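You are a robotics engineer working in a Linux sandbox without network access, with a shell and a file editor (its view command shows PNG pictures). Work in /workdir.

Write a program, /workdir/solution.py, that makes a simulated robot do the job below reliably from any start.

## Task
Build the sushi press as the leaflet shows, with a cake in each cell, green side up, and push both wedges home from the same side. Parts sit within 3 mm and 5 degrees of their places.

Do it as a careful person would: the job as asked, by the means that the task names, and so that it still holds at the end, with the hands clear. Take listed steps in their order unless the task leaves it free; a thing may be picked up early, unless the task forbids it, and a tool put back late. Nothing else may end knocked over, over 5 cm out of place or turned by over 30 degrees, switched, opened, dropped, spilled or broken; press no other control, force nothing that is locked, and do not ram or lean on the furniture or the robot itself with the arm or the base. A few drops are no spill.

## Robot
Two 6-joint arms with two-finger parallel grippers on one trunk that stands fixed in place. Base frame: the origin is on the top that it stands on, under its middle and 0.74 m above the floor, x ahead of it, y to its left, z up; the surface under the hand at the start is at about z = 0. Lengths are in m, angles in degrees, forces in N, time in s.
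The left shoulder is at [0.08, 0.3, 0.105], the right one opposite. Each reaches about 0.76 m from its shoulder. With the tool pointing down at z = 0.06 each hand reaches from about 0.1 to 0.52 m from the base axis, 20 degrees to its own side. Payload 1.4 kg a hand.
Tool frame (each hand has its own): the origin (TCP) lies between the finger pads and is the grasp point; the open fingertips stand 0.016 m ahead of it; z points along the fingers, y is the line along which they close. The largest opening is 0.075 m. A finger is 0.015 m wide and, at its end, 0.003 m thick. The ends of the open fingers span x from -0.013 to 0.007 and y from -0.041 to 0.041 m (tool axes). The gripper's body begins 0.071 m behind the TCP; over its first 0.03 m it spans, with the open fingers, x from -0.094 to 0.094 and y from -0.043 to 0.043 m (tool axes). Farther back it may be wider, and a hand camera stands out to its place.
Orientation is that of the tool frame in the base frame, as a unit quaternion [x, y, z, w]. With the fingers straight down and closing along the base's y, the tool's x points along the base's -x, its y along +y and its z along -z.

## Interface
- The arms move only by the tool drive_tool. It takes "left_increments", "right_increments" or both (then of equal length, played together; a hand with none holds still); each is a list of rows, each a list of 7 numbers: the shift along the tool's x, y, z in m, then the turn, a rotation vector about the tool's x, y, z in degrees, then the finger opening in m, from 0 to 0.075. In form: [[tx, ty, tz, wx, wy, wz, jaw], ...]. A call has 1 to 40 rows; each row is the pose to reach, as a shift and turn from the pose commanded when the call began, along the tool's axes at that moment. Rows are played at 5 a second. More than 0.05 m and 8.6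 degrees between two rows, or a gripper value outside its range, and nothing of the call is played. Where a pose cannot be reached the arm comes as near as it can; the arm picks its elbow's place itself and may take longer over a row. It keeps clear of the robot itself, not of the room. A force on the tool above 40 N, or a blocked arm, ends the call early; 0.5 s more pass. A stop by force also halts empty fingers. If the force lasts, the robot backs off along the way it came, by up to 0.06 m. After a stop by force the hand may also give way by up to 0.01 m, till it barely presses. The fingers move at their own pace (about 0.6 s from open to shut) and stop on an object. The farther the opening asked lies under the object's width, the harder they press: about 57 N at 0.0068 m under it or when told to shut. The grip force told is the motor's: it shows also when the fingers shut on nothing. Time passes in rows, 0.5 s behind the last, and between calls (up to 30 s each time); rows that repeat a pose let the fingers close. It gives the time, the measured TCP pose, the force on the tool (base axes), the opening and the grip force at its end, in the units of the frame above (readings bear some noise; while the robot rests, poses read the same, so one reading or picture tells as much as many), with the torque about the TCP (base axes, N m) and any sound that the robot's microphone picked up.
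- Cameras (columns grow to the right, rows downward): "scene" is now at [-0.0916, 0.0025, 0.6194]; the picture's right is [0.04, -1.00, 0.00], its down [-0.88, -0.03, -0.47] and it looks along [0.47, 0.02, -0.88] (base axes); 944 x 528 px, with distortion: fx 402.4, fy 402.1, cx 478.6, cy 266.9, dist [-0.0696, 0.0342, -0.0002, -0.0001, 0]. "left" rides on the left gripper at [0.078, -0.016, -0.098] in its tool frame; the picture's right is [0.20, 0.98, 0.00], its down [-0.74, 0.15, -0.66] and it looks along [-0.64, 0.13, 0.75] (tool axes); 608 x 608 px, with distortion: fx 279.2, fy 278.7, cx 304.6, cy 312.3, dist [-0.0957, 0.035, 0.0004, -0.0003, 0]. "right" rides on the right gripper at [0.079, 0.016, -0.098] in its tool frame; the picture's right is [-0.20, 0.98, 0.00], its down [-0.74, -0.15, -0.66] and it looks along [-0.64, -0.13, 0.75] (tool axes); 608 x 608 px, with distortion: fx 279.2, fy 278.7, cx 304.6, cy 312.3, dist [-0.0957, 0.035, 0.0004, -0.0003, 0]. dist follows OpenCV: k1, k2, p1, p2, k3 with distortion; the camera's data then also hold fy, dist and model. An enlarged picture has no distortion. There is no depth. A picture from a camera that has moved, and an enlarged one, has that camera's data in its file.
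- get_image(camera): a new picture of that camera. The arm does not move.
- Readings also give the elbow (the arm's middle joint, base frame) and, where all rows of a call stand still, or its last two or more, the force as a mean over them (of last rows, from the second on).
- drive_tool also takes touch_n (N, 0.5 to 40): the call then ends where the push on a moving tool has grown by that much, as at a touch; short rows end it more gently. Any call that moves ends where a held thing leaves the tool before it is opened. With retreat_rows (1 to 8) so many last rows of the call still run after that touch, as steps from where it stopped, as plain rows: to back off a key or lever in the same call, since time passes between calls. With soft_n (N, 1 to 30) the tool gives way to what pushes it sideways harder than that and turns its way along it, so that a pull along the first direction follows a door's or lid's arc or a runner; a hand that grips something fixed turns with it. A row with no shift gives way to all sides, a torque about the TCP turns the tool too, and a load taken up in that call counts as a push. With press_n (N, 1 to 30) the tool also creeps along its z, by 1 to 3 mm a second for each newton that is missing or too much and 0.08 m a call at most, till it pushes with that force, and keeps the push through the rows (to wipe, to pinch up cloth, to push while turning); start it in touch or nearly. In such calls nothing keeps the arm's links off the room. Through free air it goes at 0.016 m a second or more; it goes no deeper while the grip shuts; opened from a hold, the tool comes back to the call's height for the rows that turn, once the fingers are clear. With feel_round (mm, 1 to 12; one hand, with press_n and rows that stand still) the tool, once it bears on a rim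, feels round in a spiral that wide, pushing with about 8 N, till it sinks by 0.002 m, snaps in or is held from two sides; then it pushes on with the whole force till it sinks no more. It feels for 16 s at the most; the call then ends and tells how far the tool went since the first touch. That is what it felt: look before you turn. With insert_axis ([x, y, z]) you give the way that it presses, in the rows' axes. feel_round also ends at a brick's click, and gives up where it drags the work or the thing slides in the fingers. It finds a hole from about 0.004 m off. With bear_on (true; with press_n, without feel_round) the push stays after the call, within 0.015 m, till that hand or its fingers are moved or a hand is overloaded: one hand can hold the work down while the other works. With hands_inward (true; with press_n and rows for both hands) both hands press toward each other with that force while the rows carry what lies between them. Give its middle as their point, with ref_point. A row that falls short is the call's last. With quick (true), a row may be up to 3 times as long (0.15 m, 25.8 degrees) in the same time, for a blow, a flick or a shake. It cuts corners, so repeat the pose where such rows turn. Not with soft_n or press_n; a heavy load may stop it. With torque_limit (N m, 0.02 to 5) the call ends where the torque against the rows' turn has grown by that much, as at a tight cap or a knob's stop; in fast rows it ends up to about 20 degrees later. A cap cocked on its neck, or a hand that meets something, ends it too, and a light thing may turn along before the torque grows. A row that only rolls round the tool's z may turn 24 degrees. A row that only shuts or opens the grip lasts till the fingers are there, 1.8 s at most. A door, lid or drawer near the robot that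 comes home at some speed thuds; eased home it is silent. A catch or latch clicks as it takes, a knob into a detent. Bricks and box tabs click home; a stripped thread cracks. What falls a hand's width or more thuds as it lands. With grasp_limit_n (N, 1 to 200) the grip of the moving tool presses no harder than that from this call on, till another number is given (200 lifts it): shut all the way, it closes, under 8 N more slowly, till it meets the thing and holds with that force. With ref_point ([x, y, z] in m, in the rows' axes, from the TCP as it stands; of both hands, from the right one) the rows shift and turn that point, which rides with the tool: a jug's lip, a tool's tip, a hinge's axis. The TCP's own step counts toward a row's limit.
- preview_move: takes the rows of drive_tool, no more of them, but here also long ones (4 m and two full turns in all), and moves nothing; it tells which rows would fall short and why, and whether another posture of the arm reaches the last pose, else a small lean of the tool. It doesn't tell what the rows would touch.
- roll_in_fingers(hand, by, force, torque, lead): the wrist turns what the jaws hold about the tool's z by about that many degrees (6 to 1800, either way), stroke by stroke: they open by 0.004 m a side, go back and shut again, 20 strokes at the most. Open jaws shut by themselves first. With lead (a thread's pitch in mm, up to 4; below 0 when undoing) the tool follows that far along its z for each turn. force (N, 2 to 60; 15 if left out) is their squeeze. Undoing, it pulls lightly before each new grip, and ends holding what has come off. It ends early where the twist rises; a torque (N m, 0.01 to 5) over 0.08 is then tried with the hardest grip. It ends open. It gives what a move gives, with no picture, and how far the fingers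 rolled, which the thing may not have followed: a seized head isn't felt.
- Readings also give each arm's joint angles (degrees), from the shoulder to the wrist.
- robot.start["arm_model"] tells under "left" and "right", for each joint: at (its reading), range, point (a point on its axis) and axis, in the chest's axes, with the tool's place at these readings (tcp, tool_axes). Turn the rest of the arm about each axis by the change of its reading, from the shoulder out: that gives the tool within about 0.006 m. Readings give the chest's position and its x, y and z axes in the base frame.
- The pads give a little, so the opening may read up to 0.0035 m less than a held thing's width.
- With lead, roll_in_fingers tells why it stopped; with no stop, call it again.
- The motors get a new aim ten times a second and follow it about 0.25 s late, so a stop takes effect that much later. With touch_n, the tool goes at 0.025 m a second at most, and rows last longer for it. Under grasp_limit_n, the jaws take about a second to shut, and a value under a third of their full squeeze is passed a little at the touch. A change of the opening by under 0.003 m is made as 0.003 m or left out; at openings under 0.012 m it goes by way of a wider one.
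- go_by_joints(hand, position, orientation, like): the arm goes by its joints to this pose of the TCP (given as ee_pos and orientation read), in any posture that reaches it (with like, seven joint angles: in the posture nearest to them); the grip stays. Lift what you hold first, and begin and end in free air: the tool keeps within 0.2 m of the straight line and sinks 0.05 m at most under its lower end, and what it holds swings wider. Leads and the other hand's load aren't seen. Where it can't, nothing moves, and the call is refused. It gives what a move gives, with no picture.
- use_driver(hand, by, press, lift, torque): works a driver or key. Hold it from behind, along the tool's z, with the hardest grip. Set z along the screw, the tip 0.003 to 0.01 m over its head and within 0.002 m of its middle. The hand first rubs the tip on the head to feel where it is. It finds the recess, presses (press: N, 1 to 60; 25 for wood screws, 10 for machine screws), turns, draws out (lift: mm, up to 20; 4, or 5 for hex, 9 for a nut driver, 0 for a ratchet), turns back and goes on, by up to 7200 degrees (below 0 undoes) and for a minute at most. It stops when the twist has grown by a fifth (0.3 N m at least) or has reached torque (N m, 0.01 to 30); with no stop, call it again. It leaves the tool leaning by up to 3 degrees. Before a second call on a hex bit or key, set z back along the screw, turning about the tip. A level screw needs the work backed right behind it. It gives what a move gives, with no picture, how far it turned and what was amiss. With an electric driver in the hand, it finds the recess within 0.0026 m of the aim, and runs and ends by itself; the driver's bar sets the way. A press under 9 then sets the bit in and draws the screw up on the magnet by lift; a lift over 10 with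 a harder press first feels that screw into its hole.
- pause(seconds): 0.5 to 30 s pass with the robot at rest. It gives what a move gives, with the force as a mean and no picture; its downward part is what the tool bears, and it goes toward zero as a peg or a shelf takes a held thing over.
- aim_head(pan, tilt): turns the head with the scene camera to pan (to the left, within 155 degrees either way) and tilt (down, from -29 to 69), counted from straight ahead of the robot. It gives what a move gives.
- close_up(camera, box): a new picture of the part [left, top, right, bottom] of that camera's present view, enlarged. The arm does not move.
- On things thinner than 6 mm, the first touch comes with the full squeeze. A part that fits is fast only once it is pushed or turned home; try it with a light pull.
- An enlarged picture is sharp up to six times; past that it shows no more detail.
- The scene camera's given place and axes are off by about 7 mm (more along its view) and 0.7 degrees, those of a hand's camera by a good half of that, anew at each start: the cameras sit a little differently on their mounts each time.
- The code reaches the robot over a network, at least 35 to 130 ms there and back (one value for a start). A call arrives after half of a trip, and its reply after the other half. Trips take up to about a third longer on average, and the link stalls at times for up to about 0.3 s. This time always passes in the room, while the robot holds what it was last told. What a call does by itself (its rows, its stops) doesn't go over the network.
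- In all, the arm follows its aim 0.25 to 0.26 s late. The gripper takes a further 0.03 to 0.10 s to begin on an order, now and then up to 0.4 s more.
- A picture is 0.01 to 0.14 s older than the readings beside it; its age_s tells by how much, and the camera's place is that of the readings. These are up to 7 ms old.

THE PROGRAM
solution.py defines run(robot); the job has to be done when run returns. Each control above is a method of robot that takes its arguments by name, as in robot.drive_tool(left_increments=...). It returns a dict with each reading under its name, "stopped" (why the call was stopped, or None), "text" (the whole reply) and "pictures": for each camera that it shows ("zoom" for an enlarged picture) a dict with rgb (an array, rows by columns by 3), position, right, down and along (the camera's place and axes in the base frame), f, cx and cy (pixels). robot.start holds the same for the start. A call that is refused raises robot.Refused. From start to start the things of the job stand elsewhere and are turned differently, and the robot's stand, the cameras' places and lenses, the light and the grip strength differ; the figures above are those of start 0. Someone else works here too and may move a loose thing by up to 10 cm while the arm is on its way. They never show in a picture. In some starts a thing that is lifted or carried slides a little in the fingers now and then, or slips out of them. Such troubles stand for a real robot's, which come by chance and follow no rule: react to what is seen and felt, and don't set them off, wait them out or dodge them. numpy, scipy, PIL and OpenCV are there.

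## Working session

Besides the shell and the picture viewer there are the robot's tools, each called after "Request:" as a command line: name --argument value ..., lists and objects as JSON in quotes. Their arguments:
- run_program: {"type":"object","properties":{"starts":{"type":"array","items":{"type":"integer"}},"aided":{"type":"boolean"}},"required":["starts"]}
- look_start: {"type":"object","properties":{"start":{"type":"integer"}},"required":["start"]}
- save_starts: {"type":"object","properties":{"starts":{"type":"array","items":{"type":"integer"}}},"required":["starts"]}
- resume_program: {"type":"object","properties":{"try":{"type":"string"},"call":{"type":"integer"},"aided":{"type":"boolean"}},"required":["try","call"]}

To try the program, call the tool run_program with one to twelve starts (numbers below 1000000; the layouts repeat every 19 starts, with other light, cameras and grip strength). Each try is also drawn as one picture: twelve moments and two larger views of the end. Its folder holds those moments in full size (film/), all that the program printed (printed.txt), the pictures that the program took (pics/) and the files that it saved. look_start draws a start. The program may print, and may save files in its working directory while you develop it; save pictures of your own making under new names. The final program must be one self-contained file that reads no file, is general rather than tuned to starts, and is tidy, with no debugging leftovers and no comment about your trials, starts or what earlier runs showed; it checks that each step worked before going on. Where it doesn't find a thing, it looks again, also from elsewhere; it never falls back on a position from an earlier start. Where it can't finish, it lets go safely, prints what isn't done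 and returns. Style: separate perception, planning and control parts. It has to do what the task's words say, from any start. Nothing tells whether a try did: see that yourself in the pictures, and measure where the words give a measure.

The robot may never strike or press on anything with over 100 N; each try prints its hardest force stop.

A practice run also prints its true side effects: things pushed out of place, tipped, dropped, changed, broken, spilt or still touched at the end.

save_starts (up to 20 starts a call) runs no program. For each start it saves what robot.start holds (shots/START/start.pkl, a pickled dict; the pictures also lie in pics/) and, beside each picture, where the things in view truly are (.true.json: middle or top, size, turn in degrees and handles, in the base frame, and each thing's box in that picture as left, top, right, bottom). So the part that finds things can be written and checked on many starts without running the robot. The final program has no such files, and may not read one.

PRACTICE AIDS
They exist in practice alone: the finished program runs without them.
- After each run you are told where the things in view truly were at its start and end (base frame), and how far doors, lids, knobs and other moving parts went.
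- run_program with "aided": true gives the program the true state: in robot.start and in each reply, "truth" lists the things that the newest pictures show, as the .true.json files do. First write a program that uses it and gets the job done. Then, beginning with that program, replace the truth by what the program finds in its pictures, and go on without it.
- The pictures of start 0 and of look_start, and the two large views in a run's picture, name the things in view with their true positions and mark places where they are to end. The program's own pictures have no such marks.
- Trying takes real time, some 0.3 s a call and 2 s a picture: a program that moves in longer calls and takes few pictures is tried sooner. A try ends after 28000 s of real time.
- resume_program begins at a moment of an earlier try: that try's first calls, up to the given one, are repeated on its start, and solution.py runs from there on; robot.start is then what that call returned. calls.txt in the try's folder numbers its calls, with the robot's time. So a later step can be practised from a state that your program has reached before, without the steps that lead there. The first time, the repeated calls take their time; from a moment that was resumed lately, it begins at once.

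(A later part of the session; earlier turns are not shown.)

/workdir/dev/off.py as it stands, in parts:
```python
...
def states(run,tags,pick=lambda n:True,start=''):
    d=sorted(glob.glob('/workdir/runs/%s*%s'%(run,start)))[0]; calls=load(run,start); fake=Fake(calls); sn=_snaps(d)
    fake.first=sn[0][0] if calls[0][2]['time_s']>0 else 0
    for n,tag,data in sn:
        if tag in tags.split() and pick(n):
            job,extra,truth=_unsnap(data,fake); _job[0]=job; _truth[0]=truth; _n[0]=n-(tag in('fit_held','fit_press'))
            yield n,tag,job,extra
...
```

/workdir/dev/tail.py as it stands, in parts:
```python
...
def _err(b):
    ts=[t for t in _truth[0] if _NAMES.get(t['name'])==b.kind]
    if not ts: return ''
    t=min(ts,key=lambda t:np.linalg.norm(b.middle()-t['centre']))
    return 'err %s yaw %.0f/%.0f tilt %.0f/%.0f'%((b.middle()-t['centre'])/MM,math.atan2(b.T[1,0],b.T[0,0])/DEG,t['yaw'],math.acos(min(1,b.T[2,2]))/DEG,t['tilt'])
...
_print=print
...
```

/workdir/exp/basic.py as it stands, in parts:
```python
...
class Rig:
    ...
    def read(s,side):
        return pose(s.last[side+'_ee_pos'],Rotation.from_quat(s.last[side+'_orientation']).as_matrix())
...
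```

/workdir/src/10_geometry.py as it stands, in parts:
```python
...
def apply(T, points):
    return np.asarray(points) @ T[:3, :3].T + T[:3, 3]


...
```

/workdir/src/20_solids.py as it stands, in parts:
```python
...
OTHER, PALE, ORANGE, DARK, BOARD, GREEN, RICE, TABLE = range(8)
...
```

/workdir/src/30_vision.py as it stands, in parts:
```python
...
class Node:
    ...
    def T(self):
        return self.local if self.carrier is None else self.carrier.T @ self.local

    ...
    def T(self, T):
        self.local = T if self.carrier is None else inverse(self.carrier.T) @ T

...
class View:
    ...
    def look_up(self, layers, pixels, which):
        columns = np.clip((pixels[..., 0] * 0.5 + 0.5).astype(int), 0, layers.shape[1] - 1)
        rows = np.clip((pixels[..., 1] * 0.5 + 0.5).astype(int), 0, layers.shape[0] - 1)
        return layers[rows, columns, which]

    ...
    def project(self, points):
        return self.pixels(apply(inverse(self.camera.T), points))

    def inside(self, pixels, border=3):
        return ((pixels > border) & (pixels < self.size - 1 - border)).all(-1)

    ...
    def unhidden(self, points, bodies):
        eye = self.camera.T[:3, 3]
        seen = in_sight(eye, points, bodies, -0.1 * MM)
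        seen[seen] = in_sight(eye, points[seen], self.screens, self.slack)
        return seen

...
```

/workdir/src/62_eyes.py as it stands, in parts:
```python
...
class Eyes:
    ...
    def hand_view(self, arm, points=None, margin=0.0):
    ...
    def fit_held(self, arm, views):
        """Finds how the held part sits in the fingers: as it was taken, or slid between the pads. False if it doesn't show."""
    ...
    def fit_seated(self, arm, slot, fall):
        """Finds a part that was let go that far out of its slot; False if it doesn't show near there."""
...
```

```bash
cd /workdir && cat src/30_vision.py
```

```text
# ======================================================================================
# Perception: pictures, and fitting shapes to their edges
# ======================================================================================
class Node:
    """Something whose pose is estimated: a camera, or a body with a shape. It may ride on another node."""

    def __init__(self, local, shape=None, carrier=None):
        self.local, self.shape, self.carrier = local, shape, carrier

    @property
    def T(self):
        return self.local if self.carrier is None else self.carrier.T @ self.local

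    @T.setter
    def T(self, T):
        self.local = T if self.carrier is None else inverse(self.carrier.T) @ T

    def ride_on(self, carrier):
        T = self.T
        self.carrier = carrier
        self.T = T


def told_pose(picture):
    u, _, vt = np.linalg.svd(np.column_stack([picture['right'], picture['down'], picture['along']]))
    return pose(picture['position'], u @ vt)


# Colour of each material against the table's: mean, deviation and correlations of log(R/G), log(G/B) and log(G).
# Pale wood looks warmer in the shade of other wood.
COLOURS = ((PALE, 1.0, (0.16, 0.30, 0.05), (0.027, 0.038, 0.27), (0.84, -0.65, -0.49)),
           (PALE, 0.3, (0.26, 0.44, -0.4), (0.04, 0.07, 0.35), (0.8, -0.55, -0.55)),
           (ORANGE, 1.0, (0.40, 0.44, -0.53), (0.05, 0.08, 0.27), (0.87, -0.22, -0.2)),
           (DARK, 1.0, (0.29, 0.22, -0.9), (0.062, 0.087, 0.33), (0.91, -0.61, -0.63)),
           (BOARD, 1.0, (0.18, 0.14, -0.61), (0.028, 0.039, 0.24), (0.82, -0.53, -0.53)),
           (GREEN, 1.0, (0.0, 0.49, 0.02), (0.046, 0.1, 0.18), (-0.23, -0.29, -0.37)),
           (GREEN, 0.2, (0.05, 0.68, -0.6), (0.05, 0.13, 0.35), (0.0, -0.3, -0.4)),
           (RICE, 1.0, (0.045, 0.067, -0.1), (0.037, 0.051, 0.3), (0.91, -0.65, -0.71)),
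           (TABLE, 1.0, (0.0, 0.0, -0.05), (0.018, 0.02, 0.17), (0.67, -0.45, -0.4)))
MISTAKEN_FOR = {OTHER: dict.fromkeys(range(8), 1.0), PALE: {RICE: 0.3}, ORANGE: {DARK: 0.7, BOARD: 0.4},
                DARK: {ORANGE: 0.6, BOARD: 0.6, OTHER: 0.4}, BOARD: {DARK: 0.6, RICE: 0.4}, GREEN: {PALE: 0.4},
                RICE: {TABLE: 0.9, OTHER: 0.5}, TABLE: {RICE: 0.9}}
LIKENESS = np.array([[1.0 if a == b else MISTAKEN_FOR[a].get(b, 0.0) for b in range(8)] for a in range(8)], np.float32)
# How little the colour of a polished material says in a camera that may face the window.
GLOSS = np.array([{DARK: 0.55, ORANGE: 0.25}.get(material, 0.0) for material in range(8)])


def material_chances(rgb, white):
    """For each pixel, the chance of each material. An overexposed red or green may be brighter than it reads."""
    logs = np.log((rgb + 4) / (white + 4)).astype(np.float32)
    features = logs @ np.array([[1, 0, 0], [-1, 1, 1], [0, -1, 0]], np.float32)
    clipped = (rgb > (242, 242, 999)) & (rgb[..., 2:] < 228)
    density = np.zeros(rgb.shape[:2] + (8,), np.float32)
    density[..., OTHER] = 2.0
    for material, weight, mean, deviation, (a, b, c) in COLOURS:
        covariance = np.outer(deviation, deviation) * [[1, a, b], [a, 1, c], [b, c, 1]] + np.diag([0.01, 0.01, 0.1]) ** 2
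        root = np.linalg.inv(np.linalg.cholesky(covariance))
        errors = features - np.float32(mean)
        errors[clipped] = np.maximum(errors[clipped], -0.8 * np.broadcast_to(np.float32(deviation), errors.shape)[clipped])
        density[..., material] += weight * np.linalg.det(root) * (1 + ((errors @ root.T.astype(np.float32)) ** 2).sum(-1) / 4) ** -3.5
    return density / density.sum(-1, keepdims=True)


class View:
    """An enlarged picture, the camera node that took it, and the parts of the robot that hid things in it."""

    def __init__(self, picture, camera, screens, slack, glare=False):
        self.camera, self.screens, self.slack, self.glare = camera, list(screens), slack, glare
        self.focal = np.full(2, float(picture['f']))
        self.middle = np.array([picture['cx'], picture['cy']], float) - 0.5
        self.rgb = np.ascontiguousarray(picture['rgb'][..., :3])
        self.size = np.array(self.rgb.shape[1::-1])
        self.smooth = cv2.GaussianBlur(self.rgb.astype(np.float32), (0, 0), 0.7)
        self.coarse = cv2.GaussianBlur(self.smooth, (0, 0), 0.8)[::2, ::2]
        self.chances = self.likeness = None

    def table_colour(self):
        """The colour of the table: the least warm of the larger areas in front of the robot. None if too little shows."""
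        rows, columns = np.indices(self.coarse.shape[:2])
        spots = self.on_level(2 * np.stack([columns, rows], -1), 0.0)
        near = (np.abs(spots[..., 0] - 0.27) < 0.2) & (np.abs(spots[..., 1]) < 0.4) & ~self.covered([], 10 * MM)
        colours = self.coarse[near & (self.coarse[..., 1] > 50)]
        if len(colours) < 2000:
            return None
        warmth = np.log(colours[:, 0] / np.maximum(colours[:, 2], 1))
        return np.median(colours[warmth < np.percentile(warmth, 10) + 0.12], axis=0)

    def classify(self, white):
        self.chances = material_chances(self.coarse, white)
        self.likeness = self.chances @ LIKENESS.T

    def look_up(self, layers, pixels, which):
        columns = np.clip((pixels[..., 0] * 0.5 + 0.5).astype(int), 0, layers.shape[1] - 1)
        rows = np.clip((pixels[..., 1] * 0.5 + 0.5).astype(int), 0, layers.shape[0] - 1)
        return layers[rows, columns, which]

    def covered(self, bodies, margin):
        """The coarse pixels that the robot or these bodies cover."""
        mask, back = np.zeros(self.coarse.shape[:2], np.uint8), inverse(self.camera.T)
        for node, grow in [(b, margin) for b in bodies] + [(s, margin + self.slack) for s in self.screens]:
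            for solid in node.shape.solids:
                local = apply(back @ node.T, solid.corners)
                if local[:, 2].max() > 0.02:
                    local[:, 2] = np.maximum(local[:, 2], 0.02)
                    outline = cv2.convexHull(np.clip(self.pixels(local) / 2, -2e4, 2e4).round().astype(np.int32))
                    cv2.fillConvexPoly(mask, outline, 1)
                    cv2.polylines(mask, [outline], True, 1, int(np.clip(grow * self.focal[0] / local[:, 2].mean(), 1, 100)))
        return mask > 0

    def pixels(self, local):
        return local[..., :2] / np.maximum(local[..., 2:], 1e-3) * self.focal + self.middle

    def project(self, points):
        return self.pixels(apply(inverse(self.camera.T), points))

    def inside(self, pixels, border=3):
        return ((pixels > border) & (pixels < self.size - 1 - border)).all(-1)

    def shows(self, body):
        return self.inside(self.project(apply(body.T, body.shape.points[::8]))).any()

    def rays(self, pixels):
        flat = (np.asarray(pixels, float) - self.middle) / self.focal
        return np.concatenate([flat, np.ones_like(flat[..., :1])], -1) @ self.camera.T[:3, :3].T

    def on_level(self, pixels, height):
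        rays, eye = self.rays(pixels), self.camera.T[:3, 3]
        return eye + rays * ((height - eye[2]) / np.minimum(rays[..., 2:], -1e-3))

    def unhidden(self, points, bodies):
        eye = self.camera.T[:3, 3]
        seen = in_sight(eye, points, bodies, -0.1 * MM)
        seen[seen] = in_sight(eye, points[seen], self.screens, self.slack)
        return seen

    def materials_toward(self, points, bodies):
        """The material of the first body that each ray through the points meets."""
        nearest, materials = np.full(len(points), np.inf), np.full(len(points), TABLE)
        for body in in_the_way(bodies, self.camera.T[:3, 3], points):
            share, which = body.shape.entry(body.T, self.camera.T[:3, 3], points)
            materials = np.where(share < nearest, body.shape.materials[which], materials)
            nearest = np.minimum(share, nearest)
        return materials


def in_the_way(nodes, eye, points):
    """The nodes that the rays from the eye through the points may meet."""
    if not len(points) or not nodes:
        return []
    rays = (points - eye) / np.linalg.norm(points - eye, axis=1, keepdims=True)
    centres = np.array([apply(node.T, node.shape.centre) for node in nodes]) - eye
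    reach = np.array([node.shape.radius for node in nodes]) + 6 * MM
    met = (centres ** 2).sum(1) - np.maximum((rays @ centres.T).max(0), 0) ** 2 < reach ** 2
    return [node for node, near in zip(nodes, met) if near]


def in_sight(eye, points, nodes, grow):
    """Which points the nodes, grown by that much, leave in sight of the eye."""
    seen = np.ones(len(points), bool)
    for node in in_the_way(nodes, eye, points):
        seen[seen] = node.shape.entry(node.T, eye, points[seen], grow)[0] > 1
    return seen


def sample(image, pixels):
    grid = pixels.reshape(len(pixels), -1, 2).astype(np.float32)
    values = cv2.remap(image, grid, None, cv2.INTER_LINEAR, borderMode=cv2.BORDER_REPLICATE)
    return values.reshape(*pixels.shape[:-1], *image.shape[2:])


EDGE_RADIUS = 0.6 * MM


class Trace:
    """The visible edge points of one body in one view, and the picture's edges near them."""

    def __init__(self, view, body, bodies, most=700):
        self.view, self.body = view, body
        shape, T = body.shape, inverse(view.camera.T) @ body.T
        local = apply(T, shape.points)
        rays = local / np.linalg.norm(local, axis=1, keepdims=True)
        facing = -np.einsum('nki,ni->nk', shape.normals @ T[:3, :3].T, rays)
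        end_on = np.abs(((shape.tangents @ T[:3, :3].T) * rays).sum(1)) > 0.97
        shown = (facing.max(1) > 0) & ~end_on & ~(shape.blunt & (facing.min(1) > 0))
        keep = np.nonzero((local[:, 2] > 0.02) & view.inside(view.pixels(local)) & shown)[0]
        keep = keep[::max(1, len(keep) // (2 * most))]
        keep = keep[view.unhidden(apply(body.T, shape.points[keep]), bodies)]
        self.index = keep[::max(1, round(len(keep) / most))]
        self.facing = facing[self.index]
        self.points = self._rounded(rays[self.index] @ T[:3, :3])
        self.grain = float(np.clip(0.35 * MM * view.focal[0] / np.median(local[:, 2]), 1.0, 2.5))
        if len(self.index):
            self._expect(bodies)

    def _rounded(self, rays):
        """Where the edges show, as they are a little rounded: outlines where the rays graze them, creases midway."""
        shape = self.body.shape
        normals, tangents = shape.normals[self.index], shape.tangents[self.index]
        outward, grazed = normals.sum(1), np.cross(tangents, rays)
        shown = np.where(self.facing.min(1, keepdims=True) < 0, grazed * (grazed * outward).sum(1, keepdims=True), outward)
        shown /= np.linalg.norm(shown, axis=1, keepdims=True) + 1e-12
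        axis = outward / np.maximum(1 + (normals[:, 0] * normals[:, 1]).sum(1, keepdims=True), 0.5)
        return shape.points[self.index] + EDGE_RADIUS * shape.convex[self.index, None] * (shown - axis)

    def _frame(self):
        """Each point's pixel, the edge's direction there and its pixels to the mm."""
        view, T = self.view, inverse(self.view.camera.T) @ self.body.T
        origin = view.pixels(apply(T, self.points))
        along = view.pixels(apply(T, self.points + MM * self.body.shape.tangents[self.index])) - origin
        scale = np.linalg.norm(along, axis=1, keepdims=True)
        return origin, along / scale, scale

    def _expect(self, bodies):
        """What should show on the inner and on the outer side of each point."""
        view, shape, rows = self.view, self.body.shape, np.arange(len(self.index))
        origin, along, _ = self._frame()
        front, across = self.facing.argmax(1), along[:, ::-1] * (1, -1)
        inward = view.project(apply(self.body.T, self.points + MM * shape.flanks[self.index, front])) - origin
        self.inward = np.sign((inward * across).sum(1))
        self.inner = shape.flank_materials[self.index][rows, front]
        beside = view.camera.T[:3, 3] + view.rays(origin - 3 * self.inward[:, None] * across)
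        self.alike = view.materials_toward(beside, bodies) == self.inner

    def _colour_weights(self, grid):
        """How well the colours on both sides of each place across the edge suit it."""
        step, material = 3 * self.inward[:, None, None] * self.across[:, None], self.inner[:, None]
        inner = self.view.look_up(self.view.likeness, grid + step, material)
        outer = np.where(self.alike[:, None], self.view.look_up(self.view.likeness, grid - step, material),
                         1 - 0.85 * self.view.look_up(self.view.chances, grid - step, material))
        least = 0.15 + self.view.glare * GLOSS[material]
        return least + (1 - least) * inner * outer

    def measure(self, reach):
        """Looks across each edge point, that many pixels both ways."""
        view = self.view
        self.origin, along, scale = self._frame()
        self.across = along[:, ::-1] * (1, -1)
        steps = np.arange(-reach - 2, reach + 3)
        grid = self.origin[:, None] + steps[:, None] * self.across[:, None]
        aside = (np.clip(0.8 * scale, 1.0, 3.0) * along)[:, None]
        rows = [sample(view.smooth, grid + k * aside) for k in (-1, 0, 1)]
        profile = sum(rows) / 3
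        slope = np.linalg.norm(profile[:, 2:] - profile[:, :-2], axis=2) / 2
        drift = np.linalg.norm(rows[2] - rows[0], axis=2)[:, 1:-1] / (2 * np.linalg.norm(aside, axis=2))
        contrast = np.maximum(slope - drift, 0) / (profile[:, 1:-1].mean(2) + 40)
        before, here, after = slope[:, :-2], slope[:, 1:-1], slope[:, 2:]
        strength = np.where((here >= before) & (here > after), contrast[:, 1:-1], 0)
        self.strength = strength ** 2 / (strength ** 2 + 0.025 ** 2) * self._colour_weights(grid[:, 2:-2])
        self.offsets = steps[2:-2] + np.clip((after - before) / np.maximum(2 * (2 * here - before - after), 1e-6), -0.5, 0.5)
        best = np.argsort(-self.strength, axis=1)[:, :6]
        self.peak_strength = np.take_along_axis(self.strength, best, 1)
        self.peak_offsets = np.take_along_axis(self.offsets, best, 1)

    def linearise(self):
        """How far each point has moved across its edge, and how that changes with the pose of each node concerned."""
        view, body = self.view, self.body
        T = inverse(view.camera.T) @ body.T
        local = apply(T, self.points)
        gone = ((view.pixels(local) - self.origin) * self.across).sum(1)
        g = self.across * view.focal / local[:, 2:]
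        g = np.c_[g, -(g * local[:, :2]).sum(1) / local[:, 2]]
        h = g @ T[:3, :3]
        slopes = {body: np.c_[h, np.cross(self.points, h)], view.camera: -np.c_[g, np.cross(local, g)]}
        if body.carrier is not None:
            slopes[body.carrier] = slopes.get(body.carrier, 0) + slopes[body] @ adjoint(inverse(body.local))
        return gone, slopes

    def pull(self, gone, width):
        """The offset to the likely edge of each point, and how far it is to be trusted."""
        gaps = self.peak_offsets - gone[:, None]
        weights = self.peak_strength * np.exp(-0.5 * (gaps / (width * self.grain)) ** 2)
        total = weights.sum(1)
        return (weights * gaps).sum(1) / np.maximum(total, 1e-9), total / (total + 0.15), weights.max(1)


def spread(shifts, turns, about=None):
    """The covariance of a pose from deviations (mm, degrees) along and round the axes of a frame given in its own."""
    C = np.diag(np.r_[np.broadcast_to(shifts, 3) * MM, np.broadcast_to(turns, 3) * DEG] ** 2)
    return C if about is None else adjoint(about) @ C @ adjoint(about).T


def adjoint(T):
    A = np.kron(np.eye(2), T[:3, :3])
    A[:3, 3:] = skew(T[:3, 3]) @ T[:3, :3]
    return A


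class Prior:
    """What is known of a node's pose beforehand."""

    def __init__(self, node, covariance, mean=None):
        self.node, self.covariance, self.weight = node, covariance, np.linalg.inv(covariance)
        self.mean = node.T if mean is None else mean

    def error(self):
        return to_twist(inverse(self.mean) @ self.node.T)

    def cost(self):
        return float(self.error() @ self.weight @ self.error())


def noise(trace):
    """The deviation of one edge point in pixels, widened because neighbours err alike."""
    depth = np.linalg.norm(trace.view.camera.T[:3, 3] - trace.body.T[:3, 3])
    return (1.2 + 0.4 * MM * trace.view.focal[0] / max(depth, 0.1)) * max(1.0, len(trace.index) / 150) ** 0.5


def adjust(traces, priors, widths):
    """Moves the nodes that have a prior till the edges fit; gives each node's covariance."""
    span = {prior.node: slice(6 * i, 6 * i + 6) for i, prior in enumerate(priors)}
    for width in widths:
        A, b = np.zeros((6 * len(span),) * 2), np.zeros(6 * len(span))
        for trace in traces:
            gone, slopes = trace.linearise()
            gap, trust, _ = trace.pull(gone, width)
            for node in span.keys() & slopes.keys():
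                weighted = slopes[node].T * trust / (noise(trace) ** 2 + width ** 2)
                b[span[node]] += weighted @ gap
                for other in span.keys() & slopes.keys():
                    A[span[node], span[other]] += weighted @ slopes[other]
        for prior in priors:
            A[span[prior.node], span[prior.node]] += prior.weight
            b[span[prior.node]] -= prior.weight @ prior.error()
        step = np.linalg.solve(A, b)
        for node, part in span.items():
            node.T = node.T @ from_twist(step[part])
    C = np.linalg.inv(A)
    return {node: C[part, part] for node, part in span.items()}


def trace_all(pairs, bodies, reach, most=700):
    traces = [Trace(view, body, bodies, most) for view, body in pairs if view.shows(body)]
    traces = [trace for trace in traces if len(trace.index) >= 6]
    for trace in traces:
        trace.measure(round(reach * trace.grain))
    return traces


def agreement(traces, width=1.2):
    """The share of the edge points that lie on an edge of the picture, and their number."""
    hits = [trace.pull(trace.linearise()[0], width)[2] / trace.body.shape.crispness for trace in traces]
    return (float(np.concatenate(hits).mean()), sum(map(len, hits))) if hits else (0.0, 0)


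def support(share, number):
    """How many more edge points agree than would by chance. This tells poses apart that have most edges in common."""
    return (share - 0.3) * number


def refine(pairs, bodies, priors, reach=6):
    """Fits from a good start. Pairs are (view, body); bodies are all that may hide others."""
    traces = trace_all(pairs, bodies, reach)
    covariances = adjust(traces, priors, [reach / 2, reach / 3, 1.5, 1.5, 1.2, 1.2, 1.0, 1.0])
    return traces, covariances


def proposals(pairs, bodies, prior, count):
    """The likeliest distinct poses of one node within its prior."""
    node, root = prior.node, np.linalg.cholesky(prior.covariance)
    traces = trace_all(pairs, bodies, 1, max(60, 360 // len(pairs)))
    if not traces:
        return [node.T]
    J = np.vstack([trace.linearise()[1][node] for trace in traces]) @ root
    reach = int(np.clip(2.8 * np.percentile(np.linalg.norm(J, axis=1), 80), 6, 90))
    for trace in traces:
        trace.measure(reach)
    strength = np.vstack([t.strength for t in traces])
    padded, rows = np.pad(strength, ((0, 0), (1, 1))), np.arange(len(J))
    rng = np.random.default_rng(0)
    draws = rng.normal(size=(2500, 6)) * rng.uniform(0.3, 1.4, (2500, 1))
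    width = max(reach / 12, 1.5)
    while True:
        field = ndimage.grey_dilation(padded, structure=-0.35 * (np.arange(-int(2 * width), int(2 * width) + 1)[None] / width) ** 2)
        field = np.maximum(field, 0).astype(np.float32)
        columns = np.clip(np.rint(draws @ J.T).astype(int) + reach + 1, 0, 2 * reach + 2)
        score = field[rows, columns].mean(1) - 0.003 * (draws ** 2).sum(1)
        kept = []
        for i in np.argsort(-score)[:400]:
            if all(np.abs(J[::7] @ (draws[i] - k)).mean() > max(0.6 * width, 1.5) for k in kept):
                kept.append(draws[i])
            if len(kept) == 16:
                break
        if width <= 1.5:
            return [node.T @ from_twist(root @ k) for k in kept[:count]]
        jitter = np.linalg.cholesky(np.linalg.inv(J.T @ J / len(J) / (0.5 * width) ** 2 + 6 * np.eye(6)))
        draws = np.repeat(kept, 80, 0)
        draws += rng.normal(size=draws.shape) @ jitter.T * rng.uniform(0, 1.3, (len(draws), 1))
        width = max(width / 1.7, 1.5)


def locate(pairs, bodies, prior, count=3):
    """Finds one node within its prior; gives the agreement, the number of edge points and the covariance."""
    node, results = prior.node, []
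    for T in proposals(pairs, bodies, prior, count):
        node.T = T
        refine(pairs, bodies, [prior], 7)
        traces, covariances = refine(pairs, bodies, [prior], 4)
        share, number = agreement(traces)
        results.append((share - 0.002 * prior.cost(), share, number, covariances[node], node.T))
    _, share, number, covariance, node.T = max(results, key=lambda r: r[0])
    return share, number, covariance
```

```bash
cd /workdir && cat src/32_search.py && sed -n 60,131p src/20_solids.py
```

```text
# ======================================================================================
# Perception: searching pictures for things
# ======================================================================================
MAIN_MATERIAL = {'base': PALE, 'mould board': BOARD, 'cake board': BOARD, 'cake': GREEN, 'bar': ORANGE, 'wedge': DARK}
SEARCH_ROUNDS = (('base',), ('mould board', 'cake board'), ('long wall', 'lid', 'bar', 'cake'),
                 ('end wall', 'divider'), ('wedge',))
BOARDS = SEARCH_ROUNDS[1]
# Colours are matched to plain shapes, of which no part hides another.
PLAIN_SHAPES = {**SHAPES, 'cake': Shape([block(both(22), both(24.3), (0, 23), RICE), block(both(22), both(24.3), (23, 29), GREEN)], 2 * MM)}
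# Turns about its middle that leave a thing's outline much the same.
LOOK_ALIKES = {**dict.fromkeys(('long wall', 'end wall', 'divider'), [OVERTURNED]),
               'cake': [turn(Z, 90 * DEG)], 'wedge': [ON_END, inverse(ON_END)]}


class Body(Node):
    """A thing on the table, with the poses in which it was set down and the grips (tool poses) that failed on it."""
    rested, failed_grips = (), ()

    def __init__(self, kind, T):
        super().__init__(T, SHAPES[kind])
        self.kind, self.agreement, self.support, self.quality = kind, 0.0, 0.0, 0.0

    def middle(self):
        return apply(self.T, self.shape.centre)

    def corners(self):
        return apply(self.T, self.shape.corners)

    def look_alikes(self):
        middle = pose(self.shape.centre)
        return [self.T @ middle @ flip @ inverse(middle) for flip in LOOK_ALIKES.get(self.kind, ())]

    def level_spread(self, shifts, turns):
        """A covariance with deviations along and round the world's axes, at the thing's middle."""
        return spread(shifts, turns, inverse(self.T) @ pose(self.middle()))


class Ground:
    """The height of what is known to stand on the table."""

    def __init__(self, bodies):
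        self.bodies = list(bodies)

    def height(self, spots):
        spots = np.c_[np.asarray(spots)[:, :2], np.zeros(len(spots))]
        eye, heights = np.r_[spots[:, :2].mean(0), 100.0], np.zeros(len(spots))
        for body in self.bodies:
            heights = np.maximum(heights, eye[2] * (1 - body.shape.entry(body.T, eye, spots)[0]))
        return heights

    def lift(self, body, eye):
        """Draws a body toward the eye till it no longer sinks into the ground; False if there was no need."""
        points, toward = apply(body.T, body.shape.face_points), (eye - body.middle()) / (eye - body.middle())[2]
        for rise in np.arange(14) * MM:
            raised = points + rise * toward
            if (self.height(raised) - raised[:, 2] > 1.5 * MM).mean() < 0.02:
                body.T = moved(body.T, (rise + MM * (rise > 0)) * toward)
                return rise > 0
        return False

    def resting_prior(self, body, slack, twist):
        """Keeps a body flat on what is under it, unless that is uneven. Slack (mm) and twist (degrees) are level play."""
        middle, up = body.middle(), body.T[:3, np.abs(body.T[2, :3]).argmax()]
        lean = skew(up * np.sign(up[2])) @ Z
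        level = pose(middle, rotation(lean)) @ pose(-middle) @ body.T
        corners = apply(level, body.shape.corners)
        bottom = corners[:, 2].min()
        feet = corners[corners[:, 2] < bottom + 3 * MM]
        heights = self.height(np.vstack([middle, feet + 0.08 * (middle - feet)]))
        if np.ptp(heights) < 2 * MM and np.linalg.norm(lean) < 7 * DEG and abs(heights[0] - bottom) < 12 * MM:
            play = 3 if body.kind == 'wedge' else 0.5
            return Prior(body, body.level_spread((slack, slack, 0.6), (play, play, twist)), moved(level, (heights[0] - bottom) * Z))
        play = min(8.0, 0.3 / body.shape.radius)
        return Prior(body, body.level_spread((slack + 1, slack + 1, 4), (play, play, twist)))


class Evidence:
    """How each pixel of a view speaks for or against a material; what is explained already says nothing."""

    def __init__(self, view, explained):
        self.view = view
        self.free = ~view.covered(explained, 2 * MM)
        self.free[[0, -1]], self.free[:, [0, -1]] = False, False
        self.within, self.beside = (np.vstack(np.moveaxis(layers, -1, 0) * self.free)
                                    for layers in ((view.chances + view.likeness) / 2 - 0.5, 0.5 - view.chances))

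    def score(self, shape, turns, spots, margin, detail):
        """For poses given as rotations and positions: how well the colours fit inside the outline and just beyond it."""
        view, camera, height = self.view, self.view.camera.T, len(self.free)
        turns, spots = camera[:3, :3].T @ turns, apply(inverse(camera), spots)
        eyes = np.float32(-(spots[:, None] @ turns)[:, 0])
        lens = np.array([[view.focal[0], 0, view.middle[0]], [0, view.focal[1], view.middle[1]], [0, 0, 2]])
        turns, spots = np.float32(lens @ turns), np.float32(spots @ lens.T)

        def facing(points, normals):
            return eyes @ np.float32(normals.T) - np.float32((points * normals).sum(1))

        def mean(layers, points, materials, weights):
            u, v, w = (spots[:, k, None] + turns[..., k, :] @ np.float32(points.T) for k in range(3))
            values = cv2.remap(layers, u / w, np.clip(v / w, 0, height - 1) + np.float32(materials * height), cv2.INTER_NEAREST)
            return np.einsum('ij,ij->i', values, weights) / (weights.sum(1) + 1e-9)
        points, normals = shape.face_points[:detail], shape.face_normals[:detail]
        inside = mean(self.within, points, shape.face_materials[:detail], np.maximum(facing(points, normals), 0))
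        rim = np.nonzero(shape.convex)[0]
        rim = rim[::max(1, round(0.8 * len(rim) / detail))]
        points, normals = shape.points[rim], shape.normals[rim]
        outline = np.float32(facing(points, normals[:, 0]) * facing(points, normals[:, 1]) < 0)
        outward = normals.sum(1) / np.linalg.norm(normals.sum(1), axis=1, keepdims=True)
        return inside + mean(self.beside, points + margin * outward, shape.flank_materials[rim, 0], outline)

    def seeds(self, kind, height, ground, zone, spacing, sharper):
        """Spots of the zone where a thing's middle, at that height, would show near pixels of its colour."""
        view = self.view
        coloured = (view.chances[..., MAIN_MATERIAL.get(kind, PALE)] > 0.5) & self.free
        coloured = cv2.morphologyEx(coloured.astype(np.uint8), cv2.MORPH_OPEN, np.ones((2, 2), np.uint8))
        grid = np.stack(np.meshgrid(*[np.arange(low, high, spacing) for low, high in zone], [0.0]), -1).reshape(-1, 3)
        grid = grid[view.inside(view.project(grid + height * Z), -60)]
        for other in sharper:
            grid = grid[~other.inside(other.project(grid + height * Z), 50)]
        if not len(grid) or not coloured.any():
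            return grid[:0]
        grid[:, 2] = ground.height(grid)
        away = cv2.distanceTransform(1 - coloured, cv2.DIST_L2, 3)[..., None] * 2
        pixels, depth = view.project(grid + height * Z), np.linalg.norm(grid - view.camera.T[:3, 3], axis=1)
        reach = {'base': 12, 'cake': 8, 'mould board': 30, 'cake board': 30}.get(kind, 3) * MM
        return grid[view.inside(pixels) & (view.look_up(away, pixels, 0) * depth / view.focal[0] < reach)][:30000]

    def sightings(self, kind, ground, zone, most, sharper):
        """The poses that the colours suggest where no sharper view shows, each with its score."""
        shape, rng, found = PLAIN_SHAPES[kind], np.random.default_rng(0), []
        spacing = 15 * MM if kind in BOARDS else 10 * MM if kind == 'base' else 5.5 * MM
        margin, step = 0.6 * spacing, min(15 * DEG, 2 * spacing / shape.radius)
        for rest, turns in RESTS.get(kind, [(UPRIGHT, 0)]):
            T = lying(kind, rest)
            coloured = apply(T, shape.face_points[shape.face_materials == MAIN_MATERIAL.get(kind, PALE)])
            seeds = self.seeds(kind, np.median(coloured[:, 2]), ground, zone, spacing, sharper)
            if not len(seeds):
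                continue
            yaws = np.arange(0, math.pi if kind != 'wedge' and abs(rest[2, 2]) > 0.9 else 2 * math.pi, step)
            scores = np.array([self.score(shape, P[:3, :3], seeds + P[:3, 3], margin, 64)
                               for P in (turn(Z, yaw) @ T for yaw in yaws)])
            for _ in range(most):
                i, j = np.unravel_index(scores.argmax(), scores.shape)
                if scores[i, j] < 0.2:
                    break
                spot, yaw = seeds[j], yaws[i]
                for width, slip in ((0.6, 0), (0.15, 0.3), (0.25, 0)):
                    spots = spot + rng.normal(size=(120, 3)) * width * spacing * np.array([1, 1, 0])
                    spots += np.outer(rng.normal(size=120) * slip * shape.radius, (math.cos(yaw), math.sin(yaw), 0))
                    angles = yaw + rng.normal(size=120) * width * step
                    spins = Rotation.from_rotvec(np.outer(angles, Z)).as_matrix()
                    tried = self.score(shape, spins @ T[:3, :3], spots + spins @ T[:3, 3], 0.6 * margin, 150)
                    spot, yaw = spots[tried.argmax()], angles[tried.argmax()]
                found.append((float(tried.max()) - 0.03 * (turns > 0), kind, lying(kind, rest, spot, yaw)))
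                alike = np.abs(np.angle(np.exp(2j * math.pi * (yaws - yaws[i]) / (yaws[-1] + step)))) < 50 * DEG
                alike |= kind == 'cake'
                scores[np.ix_(alike, np.linalg.norm(seeds - seeds[j], axis=1) < 0.45 * shape.radius)] = -1
        return found


def overlap(a, b):
    """Whether two bodies claim the same space."""
    def inside(one, other):
        points = apply(inverse(other.T) @ one.T, one.shape.face_points)
        return ((points > other.shape.low - 2 * MM) & (points < other.shape.high + 2 * MM)).all(1).mean()
    return max(inside(a, b), inside(b, a)) > 0.25


def rate(body, views, known, ground, score):
    """Fits a sighted body to the pictures' edges, on what is under it, and notes how good a find it is."""
    for _ in range(2):
        prior = ground.resting_prior(body, 2 + 0.02 * body.shape.radius / MM, min(6.0, 0.25 / body.shape.radius))
        body.agreement, number, _ = locate([(view, body) for view in views], known + [body], prior, 2)
        if body.agreement < 0.3 or not ground.lift(body, views[0].camera.T[:3, 3]):
            break
    body.quality = (0.75 * body.agreement + 0.25 * score) * number / (number + 8)
    body.support = support(body.agreement, number)
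    return body


def search(wanted, views, known, zone, least=0.5):
    """Looks for things, given as {kind: how many}, that the known bodies don't explain. Gives the new bodies.

    The last view is the widest; large things are sighted in that one alone, small ones in the first that shows them.
    """
    ground, sightings = Ground(b for b in known if b.kind in ('base',) + BOARDS or b.carrier in known), []
    for number, view in enumerate(views if wanted else ()):
        evidence = Evidence(view, [b for b in known if b.kind not in BOARDS or wanted.keys() & BOARDS])
        for kind, count in wanted.items():
            large = SHAPES[kind].radius > 75 * MM
            if not large or view is views[-1]:
                sightings += evidence.sightings(kind, ground, zone, count + 3, [] if large else views[:number])
    tried, fitted = [], []

    def worth_trying(score, body):
        rivals = [(s, other) for s, other in tried if overlap(body, other)]
        twin = any(other.kind == body.kind and np.less(distance(body.T, other.T @ flip), (10 * MM, 20 * DEG)).all()
                   for _, other in rivals for flip in symmetries(body.kind))
        if rivals:
            return not twin and len(rivals) < 6 and score > rivals[0][0] - 0.2
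        return sum(b.kind == body.kind and b.quality > least + 0.12 for b in best_of(fitted, wanted)) < wanted[body.kind]
    waiting = [(score, Body(kind, T)) for score, kind, T in sorted(sightings, key=lambda s: -s[0]) if score > 0.3]
    for score, body in waiting * 2:
        if body.agreement or not worth_trying(score, body):
            continue
        tried.append((score, Body(body.kind, body.T)))
        rate(body, views, known, ground, score)
        if body.kind == 'cake' and score > 0.55 or body.agreement > 0.35:
            twins = [rate(Body(body.kind, T), views, known, ground, score) for T in body.look_alikes()]
            body = max([body] + twins, key=lambda b: b.support)
        if body.quality > least:
            fitted.append(body)
    return best_of(fitted, wanted)


def best_of(bodies, wanted):
    chosen = []
    for body in sorted(bodies, key=lambda b: -b.quality):
        if sum(b.kind == body.kind for b in chosen) < wanted[body.kind] and not any(overlap(body, b) for b in chosen):
            chosen.append(body)
    return chosen


def symmetries(kind):
    return [np.eye(4)] if kind == 'wedge' else [np.eye(4), turn(Z, math.pi)]



    def material_at(self, points):
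        inside = ((points @ self.planes[..., :3].reshape(-1, 3).T).reshape(len(points), *self.planes.shape[:2])
                  + self.planes[..., 3]).max(2) < 0
        return np.where(inside.any(1), self.materials[inside.argmax(1)], -1)

    def _find_edges(self, spacing):
        """Keeps the solids' edges that are creases or borders between materials in the union."""
        angles = (np.arange(48) + 0.5) * 2 * math.pi / 48
        found, taken = [], set()
        for a, b in (edge for solid in self.solids for edge in solid.edges()):
            length = np.linalg.norm(b - a)
            count, tangent = round(length / spacing - 0.2), (b - a) / length
            if count < 1:
                continue
            u = unit(np.cross(tangent, Z if abs(tangent[2]) < 0.9 else X))
            ring = np.outer(np.cos(angles), u) + np.outer(np.sin(angles), np.cross(tangent, u))
            points = a + np.outer((np.arange(count) + 0.5) / count, b - a)
            around = self.material_at((points[:, None] + 0.15 * MM * ring).reshape(-1, 3)).reshape(count, -1)
            for point, material in zip(points, around):
                full = material >= 0
                starts, ends = np.nonzero(full & ~np.roll(full, 1))[0], np.nonzero(full & ~np.roll(full, -1))[0]
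                key = tuple(np.round(point / (0.5 * spacing))) + tuple(np.round(np.abs(tangent), 1)) + (full.sum(),)
                if len(starts) != 1 or key in taken:
                    continue
                i, j = starts[0], ends[0]
                if full.sum() != 24 or material[i] != material[j]:
                    taken.add(key)
                    found.append((point, tangent, (unit(ring[i] + ring[i - 1]), unit(ring[j] + ring[(j + 1) % 48])),
                                  (-np.cross(tangent, ring[i]), np.cross(tangent, ring[j])),
                                  (material[i], material[j])))
        self.points, self.tangents, self.flanks, self.normals, self.flank_materials = map(np.array, zip(*found))
        self.blunt = (self.normals[:, 0] * self.normals[:, 1]).sum(1) > math.cos(55 * DEG)
        self.blunt &= self.flank_materials[:, 0] == self.flank_materials[:, 1]
        self.convex = (self.normals[:, 0] * self.flanks[:, 1]).sum(1) < -0.1

    def _find_faces(self, count=400):
        """Scatters points evenly over the outside of the union."""
        rng = np.random.default_rng(0)
        facets = np.concatenate([s.facets for s in self.solids])
        normals = np.concatenate([s.facet_normals for s in self.solids])
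        areas = np.linalg.norm(np.cross(facets[:, 1] - facets[:, 0], facets[:, 2] - facets[:, 0]), axis=1)
        which = rng.choice(len(facets), count, p=areas / areas.sum())
        points = np.einsum('nk,nki->ni', rng.dirichlet(np.ones(3), count), facets[which])
        outside = self.material_at(points + 0.3 * MM * normals[which]) < 0
        self.face_points, self.face_normals = points[outside], normals[which][outside]
        self.face_materials = self.material_at(self.face_points - 0.1 * MM * self.face_normals).clip(0)

    def entry(self, T, eye, points, grow=0.0):
        """Where the rays from the eye enter the shape at pose T, in shares of the way to the points; and which solid."""
        back = inverse(T)
        origin, rays = apply(back, eye), (points - eye) @ T[:3, :3]
        share, which = np.full(len(points), np.inf), np.zeros(len(points), int)
        to_centre = self.centre - origin
        along = rays @ to_centre / np.linalg.norm(rays, axis=1)
        near = np.nonzero(to_centre @ to_centre - along ** 2 < (self.radius + 2 * abs(grow)) ** 2)[0]
        if len(near):
            gap = (grow - self.planes[..., :3] @ origin - self.planes[..., 3]).T.astype(np.float32)
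            normals = self.planes[..., :3].transpose(1, 0, 2).astype(np.float32)
            rays = rays[near].astype(np.float32).T
            enter = np.zeros((len(self.solids), len(near)), np.float32)
            leave = np.full_like(enter, np.inf)
            for normal, height in zip(normals, gap):
                rate = normal @ rays
                rate[np.abs(rate) < 1e-12] = 1e-12
                t = height[:, None] / rate
                np.maximum(enter, t, out=enter, where=rate < 0)
                np.minimum(leave, t, out=leave, where=rate > 0)
            enter[enter >= leave] = np.inf
            share[near], which[near] = enter.min(0), enter.argmin(0)
        return share, which
```

```bash
cd /workdir && cat > dev/cc.py <<'E'
exec(open('/workdir/dev/off.py').read())
_log=open('/dev/null','w')
def mis(view,body,bodies):
    sh=body.shape; P=apply(body.T,sh.face_points); rays=view.camera.T[:3,3]-P
    f=(rays*(sh.face_normals@body.T[:3,:3].T)).sum(1)/np.linalg.norm(rays,axis=1)
    k=(f>0.2)&view.inside(view.project(P)); k[k]=view.unhidden(P[k],bodies)
    px=view.project(P[k]); out=[]
    for m,wrong in((GREEN,(RICE,TABLE)),(RICE,(GREEN,))):
        s=sh.face_materials[k]==m
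        w=f[k][s]; out.append('%.2f/%2d'%((sum(view.look_up(view.chances,px[s],x) for x in wrong)*w).sum()/(w.sum()+1e-9),s.sum()))
    return out
_ag=[]
_loc0=locate
def locate(*a,**k):
    r=_loc0(*a,**k); _ag.append('%.2f/%d'%r[:2]); return r
for run,start in [r.split('_') for r in sys.argv[1:]]:
    for n,tag,job,extra in states(run,'fit_held fit_seated',start=start):
        arm=job.arms[extra[0].side]
        body=arm.held if tag=='fit_held' else extra[1].body
        if body.kind!='cake': continue
        del _ag[:]
        if tag=='fit_held': v=job.eyes.hand_view(arm); job.eyes.fit_held(arm,[v])
        else: job.eyes.fit_seated(arm,*extra[1:]); v=_views[-1]; del _ag[0]
        _print(run,start,n,tag[4:8],mis(v,body,job.world.bodies),' '.join(_ag[:4]),_err(body)[-12:])
E
python3 dev/cc.py 021_start1 026_start2 027_start4 027_start5 027_start6 2>&1 | cut -c1-150
```

```text
021 start1 288 held ['0.02/81', '0.07/28'] 0.64/248 0.64/248 -53 tilt 0/0
021 start1 293 held ['0.02/81', '0.06/28'] 0.76/249 -90 tilt 0/0
021 start1 296 held ['0.03/81', '0.06/27'] 0.75/228 -90 tilt 0/0
021 start1 298 seat ['0.00/74', '0.45/ 4'] 0.68/252 0.48/311 0.25/291 0.20/148 -90 tilt 1/0
021 start1 311 held ['0.01/49', '0.00/24'] 0.57/200 0.56/201 142 tilt 0/0
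021 start1 317 held ['0.04/52', '0.02/24'] 0.73/201 /90 tilt 1/0
021 start1 319 held ['0.05/52', '0.01/24'] 0.72/197 /90 tilt 0/1
021 start1 326 held ['0.04/52', '0.02/22'] 0.77/179 /90 tilt 1/1
021 start1 328 seat ['0.01/57', '0.00/ 0'] 0.87/187 /90 tilt 1/0
021 start1 342 held ['0.00/68', '0.00/19'] 0.79/199 -69 tilt 1/0
021 start1 348 held ['0.00/68', '0.03/19'] 0.70/202 /90 tilt 0/1
021 start1 351 held ['0.01/62', '0.01/ 1'] 0.81/135 /90 tilt 0/1
021 start1 353 seat ['0.00/60', '0.00/ 0'] 0.81/144 /90 tilt 1/0
026 start2 345 held ['0.01/54', '0.01/19'] 0.70/220 140 tilt 1/0
026 start2 350 held ['0.00/54', '0.02/19'] 0.72/220 -91 tilt 0/0
026 start2 353 held ['0.00/54', '0.01/11'] 0.74/219 -90 tilt 0/0
026 start2 355 seat ['0.00/66', '0.43/ 2'] 0.79/163 -90 tilt 1/0
026 start2 371 held ['0.02/53', '0.02/19'] 0.73/186 102 tilt 1/0
026 start2 377 held ['0.02/51', '0.02/19'] 0.68/212 -89 tilt 0/0
026 start2 380 held ['0.02/51', '0.01/11'] 0.68/199 -90 tilt 0/0
026 start2 382 seat ['0.00/64', '0.03/ 1'] 0.75/182 -90 tilt 1/0
026 start2 540 held ['0.03/53', '0.02/23'] 0.51/243 0.73/245 5 tilt 12/14
026 start2 547 held ['0.02/46', '0.03/15'] 0.83/191 /90 tilt 4/6
026 start2 549 held ['0.01/43', '0.03/16'] 0.78/183 /90 tilt 1/3
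026 start2 552 held ['0.02/27', '0.02/ 8'] 0.68/100 0.83/131 /90 tilt 1/2
026 start2 554 seat ['0.00/34', '0.00/ 0'] 0.95/96 /90 tilt 1/0
027 start4 239 held ['0.00/51', '0.00/23'] 0.72/214 -73 tilt 1/0
027 start4 244 held ['0.00/51', '0.00/23'] 0.67/226 -92 tilt 0/1
027 start4 248 held ['0.00/51', '0.00/18'] 0.73/190 -92 tilt 0/0
027 start4 250 seat ['0.00/57', '0.00/ 0'] 0.94/207 -92 tilt 1/0
027 start4 262 held ['0.03/44', '0.00/19'] 0.86/249 125 tilt 0/0
027 start4 287 held ['0.01/42', '0.00/19'] 0.86/239 125 tilt 0/0
027 start4 292 held ['0.01/42', '0.00/19'] 0.75/238 -92 tilt 1/0
027 start4 294 held ['0.01/42', '0.00/19'] 0.75/242 -92 tilt 1/0
027 start4 296 held ['0.01/43', '0.00/19'] 0.75/242 -92 tilt 0/0
027 start4 299 held ['0.01/42', '0.00/ 5'] 0.83/207 -92 tilt 1/1
027 start4 301 seat ['0.00/54', '0.00/ 0'] 0.96/177 -93 tilt 0/0
027 start4 314 held ['0.09/43', '0.00/20'] 0.12/199 0.47/205 109 tilt 6/0
027 start4 361 held ['0.10/44', '0.00/20'] 0.58/221 0.61/243 109 tilt 0/0
027 start4 368 held ['0.01/47', '0.01/14'] 0.71/205 /88 tilt 0/1
027 start4 373 held ['0.01/34', '0.41/ 3'] 0.64/151 0.71/155 88 tilt 2/47
027 start4 375 seat ['0.01/48', '0.07/ 1'] 0.69/141 0.64/216 0.47/303 0.58/350 88 tilt 4/61
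027 start5 252 held ['0.04/83', '0.03/28'] 0.70/272 /95 tilt 0/0
027 start5 257 held ['0.04/83', '0.04/28'] 0.86/274 /92 tilt 0/1
027 start5 259 held ['0.04/83', '0.04/29'] 0.81/280 /92 tilt 0/1
027 start5 261 held ['0.04/83', '0.04/29'] 0.78/291 /92 tilt 0/1
027 start5 264 held ['0.05/83', '0.02/28'] 0.73/267 /92 tilt 0/1
027 start5 266 seat ['0.00/73', '0.66/ 3'] 0.90/225 /92 tilt 4/0
027 start5 278 held ['0.01/52', '0.00/20'] 0.22/183 0.65/187 -28 tilt 4/0
027 start5 309 held ['0.02/46', '0.00/24'] 0.70/205 -61 tilt 0/0
027 start5 314 held ['0.04/47', '0.01/24'] 0.73/199 -88 tilt 0/0
027 start5 316 held ['0.04/46', '0.00/24'] 0.68/206 -88 tilt 0/0
027 start5 320 held ['0.03/46', '0.00/13'] 0.70/172 -88 tilt 0/0
027 start5 322 seat ['0.00/55', '0.00/ 0'] 0.96/160 -88 tilt 0/0
027 start5 335 held ['0.01/63', '0.00/19'] 0.90/225 -27 tilt 0/0
027 start5 341 held ['0.04/64', '0.00/19'] 0.70/225 /92 tilt 1/0
027 start5 344 held ['0.05/56', '0.01/ 2'] 0.63/159 0.63/157 /92 tilt 1/0
027 start5 346 seat ['0.00/65', '0.00/ 0'] 0.92/165 /92 tilt 0/0
027 start6 271 held ['0.02/45', '0.00/23'] 0.82/241 177 tilt 0/0
027 start6 276 held ['0.09/45', '0.00/23'] 0.74/236 -90 tilt 1/1
027 start6 278 held ['0.08/46', '0.00/23'] 0.70/289 -90 tilt 1/1
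027 start6 281 held ['0.09/44', '0.00/13'] 0.75/207 -90 tilt 1/2
027 start6 283 seat ['0.01/54', '0.00/ 0'] 0.77/204 -90 tilt 1/0
027 start6 311 held ['0.10/60', '0.00/23'] 0.42/197 0.43/178 119 tilt 0/0
027 start6 316 held ['0.06/56', '0.00/ 6'] 0.54/158 0.54/141 -90 tilt 0/0
027 start6 319 held ['0.11/27', '0.02/ 3'] 0.63/65 0.67/64 -90 tilt 2/0
027 start6 321 seat ['0.01/25', '0.00/ 0'] 0.85/90 -90 tilt 1/0
027 start6 339 held ['0.14/43', '0.00/20'] 0.42/245 0.45/246 102 tilt 2/0
027 start6 345 held ['0.00/36', '0.00/10'] 0.61/186 0.66/178 /90 tilt 1/2
027 start6 348 held ['0.02/25', '0.00/ 4'] 0.72/143 /90 tilt 0/1
027 start6 350 seat ['0.00/33', '0.48/ 1'] 0.86/145 /90 tilt 0/0
```

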